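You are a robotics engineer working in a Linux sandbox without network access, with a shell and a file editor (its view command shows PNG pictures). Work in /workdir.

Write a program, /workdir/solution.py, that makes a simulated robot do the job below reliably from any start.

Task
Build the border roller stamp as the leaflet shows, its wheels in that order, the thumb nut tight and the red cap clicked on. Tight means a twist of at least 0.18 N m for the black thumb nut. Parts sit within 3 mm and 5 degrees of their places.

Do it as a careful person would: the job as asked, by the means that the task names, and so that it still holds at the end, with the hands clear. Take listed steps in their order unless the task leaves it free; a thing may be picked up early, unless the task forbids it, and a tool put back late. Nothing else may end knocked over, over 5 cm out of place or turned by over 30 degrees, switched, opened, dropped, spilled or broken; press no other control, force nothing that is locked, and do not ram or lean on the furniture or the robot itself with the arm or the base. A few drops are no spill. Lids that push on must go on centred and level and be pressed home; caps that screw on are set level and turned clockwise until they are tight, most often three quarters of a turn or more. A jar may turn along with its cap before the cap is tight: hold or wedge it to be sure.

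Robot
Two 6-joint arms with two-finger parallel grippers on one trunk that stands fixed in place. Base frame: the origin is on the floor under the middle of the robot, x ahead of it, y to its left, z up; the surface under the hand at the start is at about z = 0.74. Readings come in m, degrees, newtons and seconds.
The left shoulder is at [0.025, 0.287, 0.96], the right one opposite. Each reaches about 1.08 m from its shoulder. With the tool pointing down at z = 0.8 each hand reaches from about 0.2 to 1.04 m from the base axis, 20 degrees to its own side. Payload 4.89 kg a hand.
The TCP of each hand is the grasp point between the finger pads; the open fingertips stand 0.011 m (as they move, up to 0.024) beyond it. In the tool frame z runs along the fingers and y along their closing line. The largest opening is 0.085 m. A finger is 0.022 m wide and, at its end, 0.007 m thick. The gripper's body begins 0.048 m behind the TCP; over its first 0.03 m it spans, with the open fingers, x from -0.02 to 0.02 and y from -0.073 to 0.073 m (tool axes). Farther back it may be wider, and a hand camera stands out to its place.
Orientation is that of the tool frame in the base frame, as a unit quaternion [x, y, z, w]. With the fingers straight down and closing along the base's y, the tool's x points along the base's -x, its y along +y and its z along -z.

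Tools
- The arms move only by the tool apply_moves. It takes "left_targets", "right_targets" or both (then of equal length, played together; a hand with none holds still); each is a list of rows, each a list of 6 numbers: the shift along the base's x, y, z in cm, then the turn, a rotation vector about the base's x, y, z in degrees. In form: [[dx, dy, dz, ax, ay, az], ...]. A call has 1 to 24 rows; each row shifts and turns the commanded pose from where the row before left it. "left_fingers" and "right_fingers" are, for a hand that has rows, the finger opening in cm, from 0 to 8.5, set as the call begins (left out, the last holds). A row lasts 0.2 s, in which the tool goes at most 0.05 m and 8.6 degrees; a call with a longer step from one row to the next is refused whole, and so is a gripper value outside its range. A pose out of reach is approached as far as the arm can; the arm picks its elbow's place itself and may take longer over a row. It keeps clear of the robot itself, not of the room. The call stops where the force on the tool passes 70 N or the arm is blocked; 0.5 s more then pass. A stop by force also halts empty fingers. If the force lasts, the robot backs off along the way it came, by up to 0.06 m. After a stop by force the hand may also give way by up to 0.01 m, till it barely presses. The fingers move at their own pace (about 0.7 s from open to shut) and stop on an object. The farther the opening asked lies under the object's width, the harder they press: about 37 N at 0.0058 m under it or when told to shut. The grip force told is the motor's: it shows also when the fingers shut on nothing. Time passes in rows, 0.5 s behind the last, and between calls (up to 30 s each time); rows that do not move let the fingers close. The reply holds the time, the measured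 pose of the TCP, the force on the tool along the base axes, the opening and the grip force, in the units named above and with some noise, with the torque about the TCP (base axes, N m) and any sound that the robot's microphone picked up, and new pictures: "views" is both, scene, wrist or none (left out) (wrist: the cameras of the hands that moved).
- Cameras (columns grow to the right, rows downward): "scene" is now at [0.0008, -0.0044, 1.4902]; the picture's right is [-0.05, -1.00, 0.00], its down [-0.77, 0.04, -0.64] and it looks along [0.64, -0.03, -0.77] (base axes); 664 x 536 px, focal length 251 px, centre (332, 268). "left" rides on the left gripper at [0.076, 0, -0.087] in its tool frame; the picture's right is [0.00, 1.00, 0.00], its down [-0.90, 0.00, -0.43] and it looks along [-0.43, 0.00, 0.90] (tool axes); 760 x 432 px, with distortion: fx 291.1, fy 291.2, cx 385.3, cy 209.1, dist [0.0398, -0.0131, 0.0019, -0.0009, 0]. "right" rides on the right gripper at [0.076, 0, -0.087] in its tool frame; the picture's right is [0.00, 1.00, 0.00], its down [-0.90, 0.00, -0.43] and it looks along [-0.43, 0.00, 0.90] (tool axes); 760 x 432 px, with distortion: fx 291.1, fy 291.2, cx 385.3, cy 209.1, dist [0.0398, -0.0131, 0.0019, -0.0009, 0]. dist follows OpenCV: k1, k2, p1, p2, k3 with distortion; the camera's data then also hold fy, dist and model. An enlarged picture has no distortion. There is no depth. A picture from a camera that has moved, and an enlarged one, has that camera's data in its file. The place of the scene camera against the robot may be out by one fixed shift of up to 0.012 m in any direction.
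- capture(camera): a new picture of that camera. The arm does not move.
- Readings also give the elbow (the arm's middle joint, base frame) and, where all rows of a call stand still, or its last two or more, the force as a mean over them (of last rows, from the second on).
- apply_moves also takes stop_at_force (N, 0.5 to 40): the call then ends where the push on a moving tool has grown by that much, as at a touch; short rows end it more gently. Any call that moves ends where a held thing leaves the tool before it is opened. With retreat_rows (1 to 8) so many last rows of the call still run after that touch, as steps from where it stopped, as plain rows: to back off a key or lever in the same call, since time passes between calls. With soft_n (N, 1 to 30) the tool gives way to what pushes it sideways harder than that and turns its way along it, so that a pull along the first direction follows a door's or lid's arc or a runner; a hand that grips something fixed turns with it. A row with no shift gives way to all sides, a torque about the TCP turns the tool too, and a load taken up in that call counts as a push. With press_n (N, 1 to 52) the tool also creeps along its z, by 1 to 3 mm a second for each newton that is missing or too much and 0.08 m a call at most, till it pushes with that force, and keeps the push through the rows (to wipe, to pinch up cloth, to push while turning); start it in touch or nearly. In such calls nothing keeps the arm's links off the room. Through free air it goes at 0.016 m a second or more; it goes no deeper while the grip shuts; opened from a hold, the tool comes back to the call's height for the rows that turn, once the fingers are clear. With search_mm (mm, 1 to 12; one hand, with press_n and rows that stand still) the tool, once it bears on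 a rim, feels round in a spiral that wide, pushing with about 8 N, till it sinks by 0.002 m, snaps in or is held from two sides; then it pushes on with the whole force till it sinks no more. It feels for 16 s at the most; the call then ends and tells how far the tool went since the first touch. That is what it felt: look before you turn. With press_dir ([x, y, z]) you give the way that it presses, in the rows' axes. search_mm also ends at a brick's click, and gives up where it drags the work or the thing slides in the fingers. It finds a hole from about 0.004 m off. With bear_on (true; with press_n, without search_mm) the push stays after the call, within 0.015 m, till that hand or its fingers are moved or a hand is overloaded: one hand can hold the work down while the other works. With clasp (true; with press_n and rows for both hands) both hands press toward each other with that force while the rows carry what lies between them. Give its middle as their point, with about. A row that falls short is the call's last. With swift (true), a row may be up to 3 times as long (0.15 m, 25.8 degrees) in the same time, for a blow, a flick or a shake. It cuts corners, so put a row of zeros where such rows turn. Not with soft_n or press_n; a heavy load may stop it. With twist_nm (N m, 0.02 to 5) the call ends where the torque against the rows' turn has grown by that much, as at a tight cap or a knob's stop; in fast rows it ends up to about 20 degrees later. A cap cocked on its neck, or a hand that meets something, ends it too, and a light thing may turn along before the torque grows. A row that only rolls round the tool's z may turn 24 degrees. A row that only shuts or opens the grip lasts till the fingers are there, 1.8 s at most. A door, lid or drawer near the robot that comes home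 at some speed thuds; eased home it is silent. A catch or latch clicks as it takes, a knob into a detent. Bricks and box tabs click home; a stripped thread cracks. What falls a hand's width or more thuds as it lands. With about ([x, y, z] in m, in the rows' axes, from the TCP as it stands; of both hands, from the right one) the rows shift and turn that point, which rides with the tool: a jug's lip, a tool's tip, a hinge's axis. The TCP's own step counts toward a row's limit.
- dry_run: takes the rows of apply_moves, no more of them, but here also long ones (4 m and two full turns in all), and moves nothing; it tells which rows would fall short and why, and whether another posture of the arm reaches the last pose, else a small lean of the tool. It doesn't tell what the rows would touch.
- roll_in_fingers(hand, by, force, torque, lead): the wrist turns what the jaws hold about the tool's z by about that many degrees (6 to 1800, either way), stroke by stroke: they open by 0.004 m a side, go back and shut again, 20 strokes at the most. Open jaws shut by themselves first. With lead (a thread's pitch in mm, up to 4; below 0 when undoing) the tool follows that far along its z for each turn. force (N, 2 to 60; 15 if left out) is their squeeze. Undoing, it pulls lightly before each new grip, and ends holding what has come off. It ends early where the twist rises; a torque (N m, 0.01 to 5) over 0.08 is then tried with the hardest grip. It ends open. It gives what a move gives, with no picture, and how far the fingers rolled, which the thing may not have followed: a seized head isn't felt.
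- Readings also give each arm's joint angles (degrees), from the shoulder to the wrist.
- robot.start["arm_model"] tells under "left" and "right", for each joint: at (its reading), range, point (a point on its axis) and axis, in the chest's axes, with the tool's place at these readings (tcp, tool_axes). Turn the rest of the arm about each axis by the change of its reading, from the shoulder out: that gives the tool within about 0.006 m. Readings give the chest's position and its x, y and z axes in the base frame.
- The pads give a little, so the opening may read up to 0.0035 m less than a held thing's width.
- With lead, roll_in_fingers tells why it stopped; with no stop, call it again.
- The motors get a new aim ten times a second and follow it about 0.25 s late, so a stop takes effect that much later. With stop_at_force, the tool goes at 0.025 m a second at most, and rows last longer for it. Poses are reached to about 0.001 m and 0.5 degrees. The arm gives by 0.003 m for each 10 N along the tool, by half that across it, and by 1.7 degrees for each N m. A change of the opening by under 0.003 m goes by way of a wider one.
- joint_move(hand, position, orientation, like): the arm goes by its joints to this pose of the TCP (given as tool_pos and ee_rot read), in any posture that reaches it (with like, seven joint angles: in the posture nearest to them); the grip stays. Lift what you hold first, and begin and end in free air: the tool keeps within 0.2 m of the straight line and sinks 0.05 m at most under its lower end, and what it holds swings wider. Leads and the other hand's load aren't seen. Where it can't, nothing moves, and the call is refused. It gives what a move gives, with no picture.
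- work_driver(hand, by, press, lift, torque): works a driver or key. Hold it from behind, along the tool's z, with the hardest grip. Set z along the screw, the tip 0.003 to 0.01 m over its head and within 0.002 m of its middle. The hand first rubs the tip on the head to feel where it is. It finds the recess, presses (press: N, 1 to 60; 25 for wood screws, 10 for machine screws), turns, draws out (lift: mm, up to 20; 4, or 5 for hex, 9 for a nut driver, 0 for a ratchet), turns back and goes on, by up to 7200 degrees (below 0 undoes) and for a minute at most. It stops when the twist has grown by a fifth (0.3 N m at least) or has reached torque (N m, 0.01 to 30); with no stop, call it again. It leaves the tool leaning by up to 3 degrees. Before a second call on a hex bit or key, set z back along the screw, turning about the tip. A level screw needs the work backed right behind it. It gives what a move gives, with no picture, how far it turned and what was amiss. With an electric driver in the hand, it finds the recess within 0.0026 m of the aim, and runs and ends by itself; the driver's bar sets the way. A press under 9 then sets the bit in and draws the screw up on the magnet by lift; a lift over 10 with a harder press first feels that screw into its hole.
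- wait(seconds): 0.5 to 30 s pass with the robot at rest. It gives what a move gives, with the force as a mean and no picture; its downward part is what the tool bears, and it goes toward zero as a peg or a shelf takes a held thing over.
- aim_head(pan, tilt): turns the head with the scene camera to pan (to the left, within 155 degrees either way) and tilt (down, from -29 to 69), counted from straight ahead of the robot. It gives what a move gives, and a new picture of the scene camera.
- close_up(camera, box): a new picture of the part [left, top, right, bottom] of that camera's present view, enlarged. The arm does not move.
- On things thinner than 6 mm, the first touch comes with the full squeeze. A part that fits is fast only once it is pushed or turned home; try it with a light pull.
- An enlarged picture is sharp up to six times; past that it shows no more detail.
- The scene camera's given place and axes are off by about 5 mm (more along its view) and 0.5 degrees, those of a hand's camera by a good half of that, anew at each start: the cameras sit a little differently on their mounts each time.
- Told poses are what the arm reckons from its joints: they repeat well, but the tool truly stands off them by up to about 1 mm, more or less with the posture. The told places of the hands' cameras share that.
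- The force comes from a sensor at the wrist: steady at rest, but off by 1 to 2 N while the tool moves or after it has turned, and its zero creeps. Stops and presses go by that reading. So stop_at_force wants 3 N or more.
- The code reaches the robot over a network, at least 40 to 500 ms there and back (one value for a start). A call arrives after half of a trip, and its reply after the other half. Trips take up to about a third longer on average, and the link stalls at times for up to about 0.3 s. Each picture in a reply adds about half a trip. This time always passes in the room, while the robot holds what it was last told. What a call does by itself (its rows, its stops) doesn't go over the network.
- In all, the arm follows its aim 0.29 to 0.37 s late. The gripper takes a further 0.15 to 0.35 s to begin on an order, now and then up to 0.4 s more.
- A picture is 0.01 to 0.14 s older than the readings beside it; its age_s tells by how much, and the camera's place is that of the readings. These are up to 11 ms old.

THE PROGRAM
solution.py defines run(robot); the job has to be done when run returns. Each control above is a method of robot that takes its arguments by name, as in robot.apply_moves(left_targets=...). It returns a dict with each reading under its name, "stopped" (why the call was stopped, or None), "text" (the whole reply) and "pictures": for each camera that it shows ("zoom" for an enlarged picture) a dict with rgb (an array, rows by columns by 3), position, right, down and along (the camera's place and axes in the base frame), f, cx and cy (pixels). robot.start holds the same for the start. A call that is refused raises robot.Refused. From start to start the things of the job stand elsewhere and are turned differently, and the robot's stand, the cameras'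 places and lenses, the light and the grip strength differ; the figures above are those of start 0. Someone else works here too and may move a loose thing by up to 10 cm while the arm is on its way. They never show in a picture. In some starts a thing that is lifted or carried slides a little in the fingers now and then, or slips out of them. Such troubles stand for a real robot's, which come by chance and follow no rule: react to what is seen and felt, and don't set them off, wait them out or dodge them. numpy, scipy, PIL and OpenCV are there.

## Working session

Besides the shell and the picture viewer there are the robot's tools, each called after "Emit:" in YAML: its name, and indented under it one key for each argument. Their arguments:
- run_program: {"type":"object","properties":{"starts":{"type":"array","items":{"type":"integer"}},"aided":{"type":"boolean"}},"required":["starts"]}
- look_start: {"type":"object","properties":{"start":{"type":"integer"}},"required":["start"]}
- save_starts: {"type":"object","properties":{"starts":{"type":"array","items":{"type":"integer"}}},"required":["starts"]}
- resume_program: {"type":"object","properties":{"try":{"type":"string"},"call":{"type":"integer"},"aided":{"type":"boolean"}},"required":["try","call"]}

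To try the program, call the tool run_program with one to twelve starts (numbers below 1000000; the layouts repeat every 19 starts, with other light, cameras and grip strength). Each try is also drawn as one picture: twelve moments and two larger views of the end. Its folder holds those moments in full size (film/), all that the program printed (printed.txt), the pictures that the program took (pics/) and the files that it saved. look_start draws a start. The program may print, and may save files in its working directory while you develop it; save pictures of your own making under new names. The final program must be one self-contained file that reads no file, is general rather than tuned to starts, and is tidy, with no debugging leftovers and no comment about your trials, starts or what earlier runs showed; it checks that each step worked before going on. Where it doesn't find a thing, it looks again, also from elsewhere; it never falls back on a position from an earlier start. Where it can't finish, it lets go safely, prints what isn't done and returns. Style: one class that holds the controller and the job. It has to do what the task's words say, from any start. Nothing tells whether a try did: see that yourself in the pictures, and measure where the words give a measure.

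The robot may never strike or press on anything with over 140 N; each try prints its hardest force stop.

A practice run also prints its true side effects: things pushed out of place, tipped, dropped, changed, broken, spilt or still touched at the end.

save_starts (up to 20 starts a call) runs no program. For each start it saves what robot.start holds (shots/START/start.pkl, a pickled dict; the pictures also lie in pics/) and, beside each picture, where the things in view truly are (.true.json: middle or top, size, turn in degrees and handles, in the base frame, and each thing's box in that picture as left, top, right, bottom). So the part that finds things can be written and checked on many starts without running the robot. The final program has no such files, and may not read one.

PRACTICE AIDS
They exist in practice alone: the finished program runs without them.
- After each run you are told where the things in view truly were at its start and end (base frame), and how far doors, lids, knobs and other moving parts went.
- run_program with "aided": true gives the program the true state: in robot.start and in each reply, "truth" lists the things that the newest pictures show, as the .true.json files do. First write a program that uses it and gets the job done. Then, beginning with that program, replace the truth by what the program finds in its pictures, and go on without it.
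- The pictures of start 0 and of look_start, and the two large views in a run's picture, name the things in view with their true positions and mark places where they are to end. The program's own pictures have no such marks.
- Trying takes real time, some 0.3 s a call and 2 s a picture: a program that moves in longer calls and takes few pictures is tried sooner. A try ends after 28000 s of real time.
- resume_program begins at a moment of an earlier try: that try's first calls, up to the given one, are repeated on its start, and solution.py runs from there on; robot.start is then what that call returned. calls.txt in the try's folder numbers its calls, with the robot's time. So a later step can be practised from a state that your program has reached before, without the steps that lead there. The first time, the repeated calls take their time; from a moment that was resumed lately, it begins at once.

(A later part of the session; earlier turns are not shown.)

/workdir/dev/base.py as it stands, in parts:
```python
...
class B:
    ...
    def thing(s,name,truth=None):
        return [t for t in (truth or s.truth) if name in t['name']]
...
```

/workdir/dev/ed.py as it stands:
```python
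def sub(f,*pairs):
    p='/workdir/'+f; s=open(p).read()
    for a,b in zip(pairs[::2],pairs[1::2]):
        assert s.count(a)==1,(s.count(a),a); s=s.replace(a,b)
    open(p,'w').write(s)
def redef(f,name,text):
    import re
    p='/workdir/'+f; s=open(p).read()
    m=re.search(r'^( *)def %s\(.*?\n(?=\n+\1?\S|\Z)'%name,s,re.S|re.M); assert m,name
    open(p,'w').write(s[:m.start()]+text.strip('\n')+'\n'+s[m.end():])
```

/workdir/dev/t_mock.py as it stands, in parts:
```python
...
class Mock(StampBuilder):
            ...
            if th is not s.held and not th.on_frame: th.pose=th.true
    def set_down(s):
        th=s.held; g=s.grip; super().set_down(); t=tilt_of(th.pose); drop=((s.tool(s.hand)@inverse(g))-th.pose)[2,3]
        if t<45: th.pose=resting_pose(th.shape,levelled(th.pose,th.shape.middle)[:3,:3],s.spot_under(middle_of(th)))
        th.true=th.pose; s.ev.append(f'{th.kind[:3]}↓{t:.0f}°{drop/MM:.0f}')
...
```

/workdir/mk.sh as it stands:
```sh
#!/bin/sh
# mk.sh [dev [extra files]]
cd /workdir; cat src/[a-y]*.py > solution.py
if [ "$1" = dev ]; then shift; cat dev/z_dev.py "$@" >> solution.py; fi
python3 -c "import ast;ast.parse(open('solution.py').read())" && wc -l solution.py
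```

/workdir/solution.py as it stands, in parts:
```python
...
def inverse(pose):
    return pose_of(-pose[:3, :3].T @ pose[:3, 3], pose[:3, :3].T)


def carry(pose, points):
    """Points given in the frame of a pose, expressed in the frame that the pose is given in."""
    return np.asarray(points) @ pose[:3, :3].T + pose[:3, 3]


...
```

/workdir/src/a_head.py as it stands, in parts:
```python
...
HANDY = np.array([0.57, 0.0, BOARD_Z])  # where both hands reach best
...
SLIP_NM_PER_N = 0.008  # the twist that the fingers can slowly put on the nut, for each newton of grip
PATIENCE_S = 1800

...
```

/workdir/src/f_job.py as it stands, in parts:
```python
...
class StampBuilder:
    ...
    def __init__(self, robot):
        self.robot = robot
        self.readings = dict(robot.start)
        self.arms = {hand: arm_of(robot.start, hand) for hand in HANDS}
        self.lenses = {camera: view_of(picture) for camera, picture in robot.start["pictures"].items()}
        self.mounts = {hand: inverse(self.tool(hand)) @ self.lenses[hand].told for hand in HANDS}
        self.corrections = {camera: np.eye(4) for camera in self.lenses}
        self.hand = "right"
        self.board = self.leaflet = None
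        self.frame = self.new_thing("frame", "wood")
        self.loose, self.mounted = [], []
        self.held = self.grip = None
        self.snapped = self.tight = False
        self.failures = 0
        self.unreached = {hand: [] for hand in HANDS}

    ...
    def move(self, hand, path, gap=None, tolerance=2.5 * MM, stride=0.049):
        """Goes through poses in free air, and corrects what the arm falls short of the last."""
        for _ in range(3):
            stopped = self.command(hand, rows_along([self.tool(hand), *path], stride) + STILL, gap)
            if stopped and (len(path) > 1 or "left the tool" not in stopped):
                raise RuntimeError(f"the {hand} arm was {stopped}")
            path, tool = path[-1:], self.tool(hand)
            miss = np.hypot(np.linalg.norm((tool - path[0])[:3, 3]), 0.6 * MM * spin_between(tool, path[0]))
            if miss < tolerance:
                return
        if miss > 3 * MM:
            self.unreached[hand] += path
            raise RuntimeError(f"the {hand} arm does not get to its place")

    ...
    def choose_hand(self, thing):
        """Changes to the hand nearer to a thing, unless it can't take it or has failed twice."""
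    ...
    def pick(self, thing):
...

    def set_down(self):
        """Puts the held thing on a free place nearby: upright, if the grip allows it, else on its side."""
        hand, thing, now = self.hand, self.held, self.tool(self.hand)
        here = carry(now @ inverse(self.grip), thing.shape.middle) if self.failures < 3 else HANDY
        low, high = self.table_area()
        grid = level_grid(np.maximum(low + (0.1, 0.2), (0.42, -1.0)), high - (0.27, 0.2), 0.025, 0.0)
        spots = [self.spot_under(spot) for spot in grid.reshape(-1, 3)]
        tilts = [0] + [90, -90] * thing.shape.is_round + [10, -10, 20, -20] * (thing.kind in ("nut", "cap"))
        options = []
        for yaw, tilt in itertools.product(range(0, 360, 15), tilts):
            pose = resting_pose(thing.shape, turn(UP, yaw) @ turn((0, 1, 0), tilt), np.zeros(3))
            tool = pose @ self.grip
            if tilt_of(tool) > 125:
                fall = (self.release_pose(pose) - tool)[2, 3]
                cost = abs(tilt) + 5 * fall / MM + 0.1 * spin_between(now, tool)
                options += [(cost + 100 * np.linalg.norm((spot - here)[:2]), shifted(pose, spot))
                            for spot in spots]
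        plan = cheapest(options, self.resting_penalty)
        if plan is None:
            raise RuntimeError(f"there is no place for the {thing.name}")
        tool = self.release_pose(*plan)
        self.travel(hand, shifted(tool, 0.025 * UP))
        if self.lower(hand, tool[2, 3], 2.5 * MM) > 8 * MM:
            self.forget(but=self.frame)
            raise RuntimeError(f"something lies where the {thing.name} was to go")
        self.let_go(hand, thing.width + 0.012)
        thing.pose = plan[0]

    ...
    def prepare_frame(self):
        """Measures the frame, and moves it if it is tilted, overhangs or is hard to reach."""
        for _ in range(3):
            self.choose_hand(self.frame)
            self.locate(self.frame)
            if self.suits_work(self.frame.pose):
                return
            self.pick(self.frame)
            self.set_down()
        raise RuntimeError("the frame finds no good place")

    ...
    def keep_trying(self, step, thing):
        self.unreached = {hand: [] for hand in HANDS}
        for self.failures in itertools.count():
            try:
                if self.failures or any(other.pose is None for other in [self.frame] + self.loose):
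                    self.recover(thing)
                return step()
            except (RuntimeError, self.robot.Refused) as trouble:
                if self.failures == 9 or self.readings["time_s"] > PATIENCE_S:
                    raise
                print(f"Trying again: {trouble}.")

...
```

View /tmp/m.jpg

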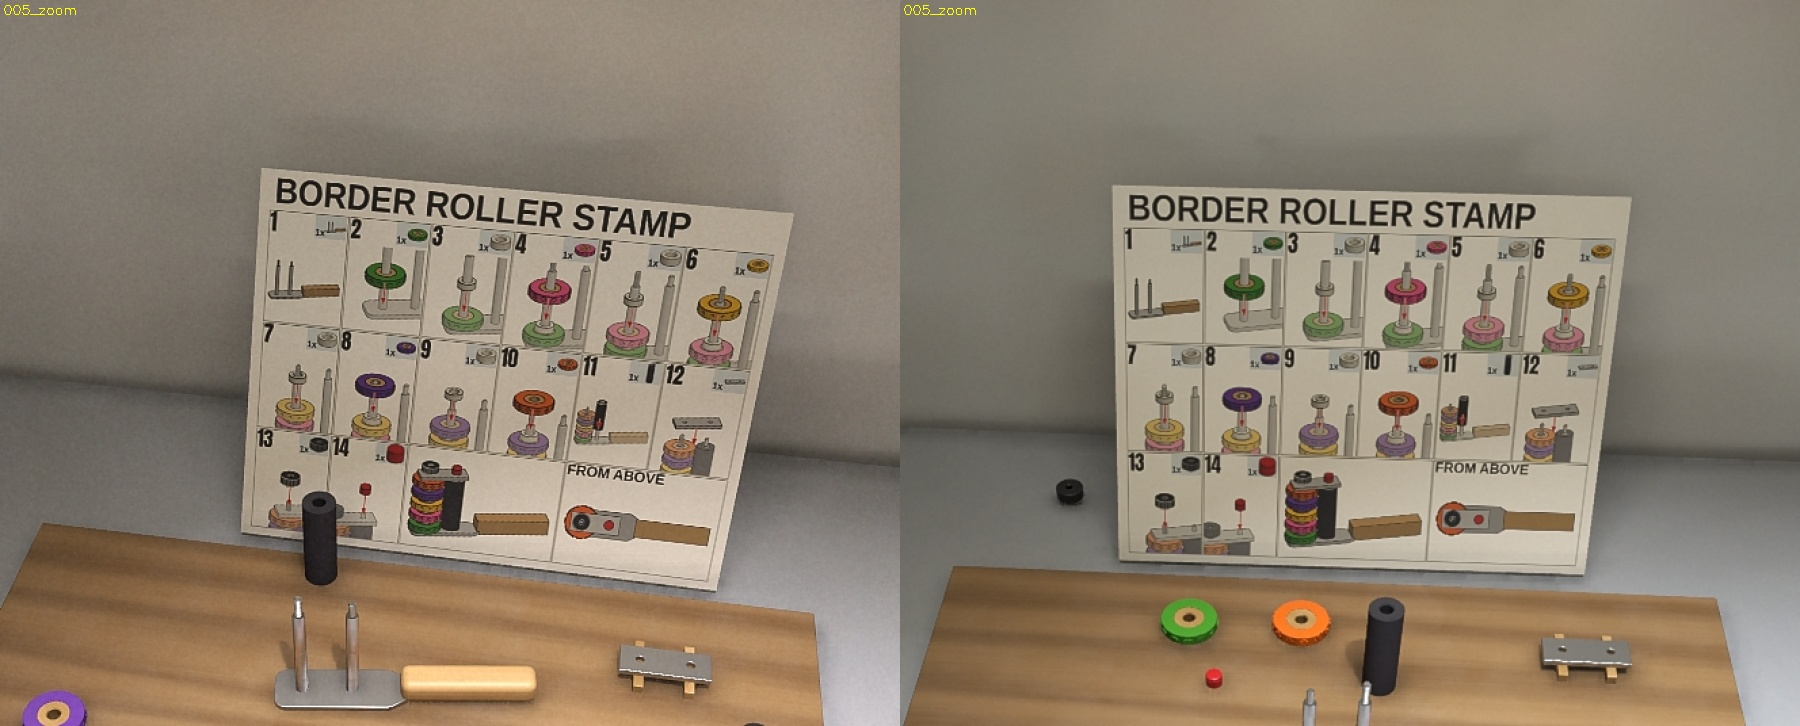

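View /workdir/runs/017_start65/film.png

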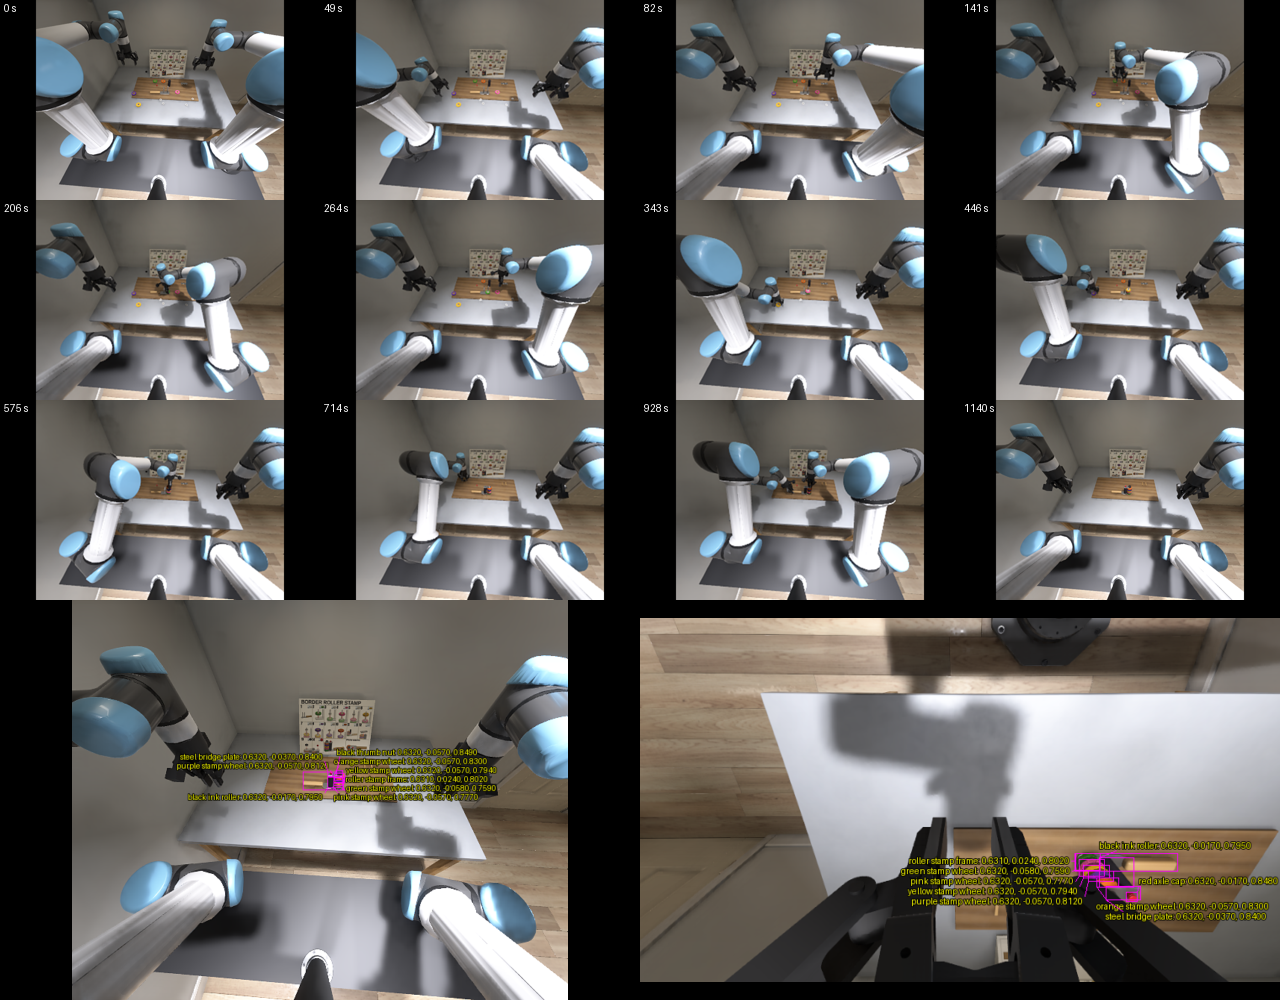

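```bash
cd /workdir; for s in 60 65; do grep -B6 -A3 SEARCH runs/017_start$s/dev.txt | grep -vE "stopped in row|fit lift" | sed -E 's/at \[[^]]*\]//' | cut -c1-150; done
```

```text
 278.1 #115   slide_on spacer
 283.4 #117     grip [ 0.42 -0.37 21.43] axis [ 0.23 -0.  ] sup 0.85/0.89  tilt 0.1 ERR [-1.2 -0.8 -0.8] tt 0
 283.4 #118     frame sup 0.80 1 rawtilt 0.16  tilt 0.0 yaw -80.7 ERR [-0.8 -1.7  0.1] tt 0
 290.6 #120     lower short 5.1 [0.2, 0.0, 0.0]
 305.9 #123     lower short 1.5 [-0.1, 0.3, 0.5]
 314.0 #128    frame sup 0.79 1 rawtilt 0.19  tilt 0.0 yaw -80.9 ERR [-0.1 -1.5  0.1] tt 0
 314.0 #128    height 1.2 [0.87 0.87 0.87 0.65] TRUE 0.0 tilt 0
--
 327.6 #135   slide_on pink wheel
 331.4 #137     grip [ 0.86 -0.34 17.79] axis [ 0.06 -0.  ] sup 0.84/0.84  tilt 0.2 ERR [-1.1 -0.  -0.9] tt 0
 331.4 #138     frame sup 0.81 1 rawtilt 0.22  tilt 0.0 yaw -81.1 ERR [-0.5 -1.4  0.1] tt 0
 338.4 #140     lower short 5.5 [-0.7, 0.2, 1.0]
 354.1 #143     lower short 1.5 [-0.4, -0.5, -0.1]
 361.3 #148    frame sup 0.79 1 rawtilt 0.18  tilt 0.0 yaw -81.0 ERR [-0.2 -1.6  0.1] tt 0
 361.3 #148    height -0.4 [0.79 0.78 0.77 0.6 ] TRUE 0.0 tilt 0
--
 406.9 #172   slide_on yellow wheel
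 410.3 #174     grip [ 0.7 -0.4 18.7] axis [0.26 0.  ] sup 0.88/0.90  tilt 0.3 ERR [-0.8 -0.8 -0.5] tt 1
 410.3 #175     frame sup 0.75 1 rawtilt 0.27  tilt 0.0 yaw -81.4 ERR [-1.1 -0.8  0.1] tt 0
 417.9 #177     lower short 3.6 [0.3, 0.3, -0.8]
 417.9 #178       > SEARCH  
 445.5 #180     lower short -3.6 [0.1, 0.3, -0.2]
 448.0 #181     lower short 3.7 [0.2, 0.2, 1.7]
--
 495.5 #209   slide_on purple wheel
 498.3 #211     grip [ 0.76 -0.34 18.41] axis [0.15 0.  ] sup 0.86/0.88  tilt 0.3 ERR [-0.6 -0.5 -0.5] tt 0
 498.3 #212     frame sup 0.75 1 rawtilt 0.16  tilt 0.0 yaw -83.9 ERR [-1.1 -1.4  0.1] tt 0
 506.8 #215     lower short 4.4 [0.8, 0.3, 0.0]
 521.8 #222    frame sup 0.76 1 rawtilt 0.22  tilt 0.0 yaw -84.3 ERR [-0.3 -0.9  0.1] tt 0
 521.8 #222    height -0.6 [0.81 0.8  0.81 0.39] TRUE 0.0 tilt 0
 521.8 #222  install spacer
--
 652.6 #279   slide_on orange wheel
 656.7 #281     grip [ 0.86 -0.32 18.14] axis [0.33 0.  ] sup 0.84/0.86  tilt 0.3 ERR [-0.4 -0.6 -0.6] tt 1
 656.7 #282     frame sup 0.73 1 rawtilt 0.21  tilt 0.0 yaw -84.9 ERR [-0.7 -1.2  0.1] tt 0
 664.0 #284     lower short 3.6 [0.3, -0.4, -1.1]
 664.0 #285       > SEARCH  
 684.0 #286     lower short -2.0 [0.3, -0.6, -0.8]
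 689.6 #291    frame sup 0.71 1 rawtilt 0.42  tilt 0.0 yaw -88.1 ERR [-0.6 -1.   0.1] tt 0
 689.6 #291    height -1.3 [0.78 0.76 0.72 0.34] TRUE -1.0 tilt 0
--
 701.0 #298   slide_on roller
 703.6 #300     grip [ 0.42 -0.46 40.22] axis [-0.07  0.07] sup 0.89/0.90  tilt 0.1 ERR [-0.7 -0.5 -1.1] tt 0
 703.6 #301     frame sup 0.83 1 rawtilt 0.39  tilt 0.0 yaw -88.7 ERR [-0.9 -1.   0.1] tt 0
 709.9 #303     lower short 4.0 [0.4, 0.5, -0.8]
 709.9 #304       > SEARCH  
 743.7 #312    frame sup 0.79 1 rawtilt 0.22  tilt 0.0 yaw -88.7 ERR [-1.  -1.2  0.1] tt 0
 743.7 #312    height -0.5 [0.95 0.93 0.66 0.55] TRUE 0.0 tilt 0
 743.7 #312  install bridge
--
 757.7 #319   slide_on bridge
 760.7 #321     grip [ 1.46 -0.3  21.96] axis [-0.01 -0.  ] sup 0.89/0.90  tilt 0.3 ERR [-0.9  0.2 -0.3] tt 0
 760.7 #322     frame sup 0.83 1 rawtilt 0.22  tilt 0.0 yaw -88.6 ERR [-0.6 -1.4  0.1] tt 0
 765.4 #324     lower short 13.4 [-0.7, 0.6, 0.3]
 765.4 #325       > SEARCH  
 786.0 #326     lower short -3.1 [-0.4, 0.0, -1.0]
 791.4 #331    frame sup 0.79 1 rawtilt 0.17  tilt 0.0 yaw -88.9 ERR [-1.1 -1.6  0.1] tt 0
 791.4 #331    height -1.2 [0.85 0.9  0.84 0.67] TRUE 0.1 tilt 0
 168.3 #64    slide_on green wheel
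 174.8 #66      grip [ 3.43 -0.43 19.12] axis [-15.02   0.01] sup 0.85/0.89  tilt 0.4 ERR [-0.2 -0.4 -0.4] tt 0
 174.8 #67      frame sup 0.86 1 rawtilt 0.08  tilt 0.0 yaw 94.0 ERR [ 0.7 -0.2  0.1] tt 0
 182.6 #69      lower short 4.6 [-0.1, -0.2, -0.2]
 182.6 #70        > SEARCH  
 216.8 #72      lower short -1.3 [0.1, 0.2, -0.1]
 224.5 #77     frame sup 0.90 1 rawtilt 0.06  tilt 0.0 yaw 93.7 ERR [ 0.5 -0.9  0.1] tt 0
 224.5 #77     height -0.2 [0.81 0.8  0.79 0.76] TRUE 0.0 tilt 0
--
 343.4 #137   slide_on yellow wheel
 347.6 #139     grip [ 0.57 -0.76 17.26] axis [-0.36 -0.  ] sup 0.87/0.89  tilt 0.3 ERR [-0.7  0.8  0.6] tt 0
 347.6 #140     frame sup 0.74 1 rawtilt 0.18  tilt 0.0 yaw 94.4 ERR [-0.4  0.7  0.1] tt 0
 355.4 #142     lower short 4.9 [-0.2, 0.0, -0.8]
 355.4 #143       > SEARCH  
 391.2 #150    frame sup 0.93 1 rawtilt 0.14  tilt 0.0 yaw 94.9 ERR [-0.5  0.7  0.1] tt 0
 391.2 #150    height 0.6 [0.87 0.86 0.84 0.81] TRUE 0.0 tilt 0
 391.2 #150  install spacer
--
 448.4 #176   slide_on purple wheel
 452.5 #178     grip [ 0.13 -0.81 18.16] axis [-0.35 -0.  ] sup 0.87/0.88  tilt 0.3 ERR [-0.2  0.8 -0.3] tt 0
 452.5 #179     frame sup 0.77 1 rawtilt 0.18  tilt 0.0 yaw 94.9 ERR [-0.8  0.8  0.1] tt 0
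 462.8 #183     lower short 4.9 [-0.7, 0.7, 0.3]
 462.8 #184       > SEARCH  
 487.1 #185     lower short -1.2 [-0.3, -0.5, 0.0]
 494.0 #190    frame sup 0.92 1 rawtilt 0.20  tilt 0.0 yaw 93.9 ERR [0.2 0.4 0.1] tt 0
 494.0 #190    height 0.5 [0.8  0.79 0.79 0.53] TRUE 0.0 tilt 0
--
 565.0 #215   slide_on orange wheel
 567.7 #217     grip [-0.56 -0.8  17.2 ] axis [-0.08 -0.  ] sup 0.83/0.83  tilt 0.4 ERR [1.2 0.1 0.5] tt 1
 567.7 #218     frame sup 0.75 1 rawtilt 0.09  tilt 0.0 yaw 93.4 ERR [0.2 0.1 0.1] tt 0
 575.2 #220     lower short 5.8 [1.4, -0.4, 0.4]
 575.2 #221       > SEARCH  
 595.5 #222     lower short -2.1 [-0.3, 0.3, -0.7]
 601.2 #227    frame sup 0.69 1 rawtilt 0.65  tilt 0.0 yaw 91.4 ERR [0.1 0.9 0.1] tt 0
 601.2 #227    height -2.2 [0.87 0.86 0.85 0.35] TRUE -1.0 tilt 0
```

```bash
cd /workdir; sed -n 1,120p src/b_geom.py; ./mk.sh; python3 -m pyflakes solution.py 2>&1 | head; python3 - <<'E'
import ast,re
s=open('/workdir/solution.py').read(); t=ast.parse(s)
for n in ast.walk(t):
    if isinstance(n,ast.FunctionDef) and len(re.findall(r'\b%s\b'%n.name,s))<2: print('unused',n.name)
for n in t.body:
    if isinstance(n,ast.Assign) and len(re.findall(r'\b%s\b'%n.targets[0].id,s))<2: print('unused',n.targets[0].id)
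E
grep -n "#" solution.py | cut -c1-130; grep -n "open(\|imwrite\|truth\|pickle" solution.py
```

```text
# ---------------------------------------------------------------------------------- geometry

def pose_of(position=(0, 0, 0), rotation=np.eye(3)):
    pose = np.eye(4)
    pose[:3, :3], pose[:3, 3] = rotation, position
    return pose


def inverse(pose):
    return pose_of(-pose[:3, :3].T @ pose[:3, 3], pose[:3, :3].T)


def carry(pose, points):
    """Points given in the frame of a pose, expressed in the frame that the pose is given in."""
    return np.asarray(points) @ pose[:3, :3].T + pose[:3, 3]


def shifted(pose, shift):
    return pose_of(pose[:3, 3] + shift, pose[:3, :3])


def unit(vectors):
    return vectors / np.maximum(np.linalg.norm(vectors, axis=-1, keepdims=True), 1e-12)


def turn(axis, degrees):
    return cv2.Rodrigues(unit(np.asarray(axis, float)) * np.radians(degrees))[0]


def angle_between(a, b):
    return np.degrees(np.arctan2(np.linalg.norm(np.cross(a, b)), np.dot(a, b)))


def swing(a, b):
    """The shortest rotation that takes direction a to direction b."""
    axis = np.cross(a, b)
    if np.linalg.norm(axis) < 1e-9:
        axis = np.cross(a, np.eye(3)[np.argmin(np.abs(a))])
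    return turn(axis, angle_between(a, b))


def turned_about(pose, point, rotation):
    return pose_of(point + rotation @ (pose[:3, 3] - point), rotation @ pose[:3, :3])


def nudge(twist):
    """The pose for a rotation vector in radians followed by a shift."""
    return pose_of(twist[3:], Rotation.from_rotvec(twist[:3]).as_matrix())


def rotation_between(a, b):
    """The rotation vector, in degrees, that turns pose a as pose b is turned."""
    return np.degrees(cv2.Rodrigues(b[:3, :3] @ a[:3, :3].T)[0].ravel())


def spin_between(a, b):
    return np.linalg.norm(rotation_between(a, b))


def tilt_of(pose):
    return angle_between(pose[:3, 2], UP)


def levelled(pose, pivot):
    """The pose set upright about a point that is given in its own frame."""
    return turned_about(pose, carry(pose, pivot), swing(pose[:3, 2], UP))


def middle_of(thing):
    return carry(thing.pose, thing.shape.middle)


def posed(things):
    return [(thing.pose, thing.shape.solids) for thing in things]


def outline_distance(solid, xy):
    """Signed distance from points to the outline of a solid, seen along its z."""
    over = np.abs(xy - solid[:2]) - (solid[2:4] - solid[4])
    return np.linalg.norm(np.maximum(over, 0), axis=-1) + np.minimum(over.max(-1), 0) - solid[4]


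def outline(solid, spacing):
    """Points round the outline of a solid, and the outward normals there."""
    xy, normals = rounded_rectangle(*solid[2:5], spacing)
    return solid[:2] + xy, normals


@functools.lru_cache(maxsize=None)
def rounded_rectangle(half_length, half_width, radius, spacing):
    core = np.array([half_length, half_width]) - radius
    count = int(np.clip(np.pi / 2 * radius / spacing, 1 if core.any() else 4, 16))
    points, normals = [], []
    corners = np.array([(1, 1), (-1, 1), (-1, -1), (1, -1), (1, 1)]) * core
    for k in range(4):
        straight = int(np.linalg.norm(corners[k + 1] - corners[k]) / spacing)
        share = np.r_[np.zeros(count), (np.arange(straight) + 0.5) / max(straight, 1)]
        angles = (k + np.r_[(np.arange(count) + 0.5) / count, np.ones(straight)]) * np.pi / 2
        normals.append(np.c_[np.cos(angles), np.sin(angles)])
        points.append(corners[k] + share[:, None] * (corners[k + 1] - corners[k]))
    normals = np.vstack(normals)
    return np.vstack(points) + radius * normals, normals


def with_z(xy, z):
    points = np.empty((len(xy), 3))
    points[:, :2], points[:, 2] = xy, z
    return points


def surface(solid, spacing):
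    """Points all over a solid."""
    xy = outline(solid, spacing)[0]
    heights = np.linspace(solid[5], solid[6], int((solid[6] - solid[5]) / spacing) + 2)
    shares = np.arange(0, 1, spacing / min(solid[2:4]))
    return np.vstack([with_z(xy, z) for z in heights] + [
        with_z(solid[:2] + share * (xy - solid[:2]), z) for share in shares for z in solid[5:7]])

1731 solution.py
python3.13: No module named pyflakes
unused __init__
28:HANDY = np.array([0.57, 0.0, BOARD_Z])  # where both hands reach best
30:# A solid is an upright prism over a rounded rectangle, in mm in its thing's own frame:
31:# middle x, y; half length, half width; corner radius; bottom, top; radius of its rims.
52:# A ring is a circle that shows on a face, in mm: middle x, y, z; radius; the side it faces.
63:NECK = (64 * MM, 84 * MM)  # where the frame's plate tapers, which its solids leave out
65:# How far, in degrees, a thing may be turned about its y or else its x where it has come to rest.
70:# Hue and its tolerance in degrees, and the least saturation.
75:# Where the fingers take a thing, in mm: its width; the x and z of the place; the tips' reach past it.
81:# Where the parts' feet sit on the frame.
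86:# The heights of a part's foot on the frame at which it meets its stud, and is past all that may catch it.
91:HOME = 2.5 * MM  # how far above its seat a part may sit
95:SLIP_NM_PER_N = 0.008  # the twist that the fingers can slowly put on the nut, for each newton of grip
98:# The tool's yaw and pitch in degrees, and where the wheel then is in the camera's frame.
104:# ---------------------------------------------------------------------------------- geometry
327:# ---------------------------------------------------------------------------------- pictures
443:# ---------------------------------------------------------------------------------- finding
670:# ---------------------------------------------------------------------------------- arm and gripper
782:# ---------------------------------------------------------------------------------- the job
814:    # ------------------------------------------------------------------ what is where
885:    # ------------------------------------------------------------------ moving
1006:    # ------------------------------------------------------------------ looking
1242:    # ------------------------------------------------------------------ picking and setting down
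1406:    # ------------------------------------------------------------------ the frame's place
1450:    # ------------------------------------------------------------------ fitting the parts
1568:    # ------------------------------------------------------------------ the nut
1645:    # ------------------------------------------------------------------ the steps
```

```bash
cd /workdir; cat > /tmp/e.py <<'E'
import sys; sys.path.insert(0,'dev')
from ed import *
F='src/f_job.py'
s=open(F).read().replace("except (RuntimeError, self.robot.Refused) as trouble","except self.troubles as trouble"); open(F,'w').write(s)
sub(F,'''        self.robot = robot
''','''        self.robot = robot
        self.troubles = (RuntimeError, ValueError, cv2.error, robot.Refused)
''',
'''    def set_down(self):
        """Puts the held thing on a free place nearby: upright, if the grip allows it, else on its side."""
''','''    def set_down(self, handy=False):
        """Puts the held thing on a free place, nearby or a handy one: upright, if the grip allows it."""
''',
'''        here = carry(now @ inverse(self.grip), thing.shape.middle) if self.failures < 3 else HANDY
''','''        here = HANDY if handy or self.failures > 2 else carry(now @ inverse(self.grip), thing.shape.middle)
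''',
'''        for _ in range(3):
            self.choose_hand(self.frame)
''','''        for moves in range(3):
            self.choose_hand(self.frame)
''',
'''            self.pick(self.frame)
            self.set_down()
''','''            self.pick(self.frame)
            self.set_down(handy=moves > 0)
''')
sub('src/a_head.py','PATIENCE_S = 1800','PATIENCE_S = 3000')
sub('dev/t_mock.py','def set_down(s):','def set_down(s,**k):','super().set_down()','super().set_down(**k)')
E
python3 /tmp/e.py; ./mk.sh; awk 'length>110' solution.py; cd dev; python3 t_mock.py 180,133; python3 -c "
import random; random.seed(5); print([19*random.randrange(100,50000)+k for k in (0,1,2,4,5,7,9,10,12,13,14,18)])"
```

```text
1732 solution.py
180 123s ok | fra↓0°-0 x2, nut↓10°1 
133 41s ok | fra↓0°0, spa↓0°10 
[777518, 319961, 925549, 448328, 861636, 923198, 813798, 661894, 38012, 581698, 312013, 810007]
```

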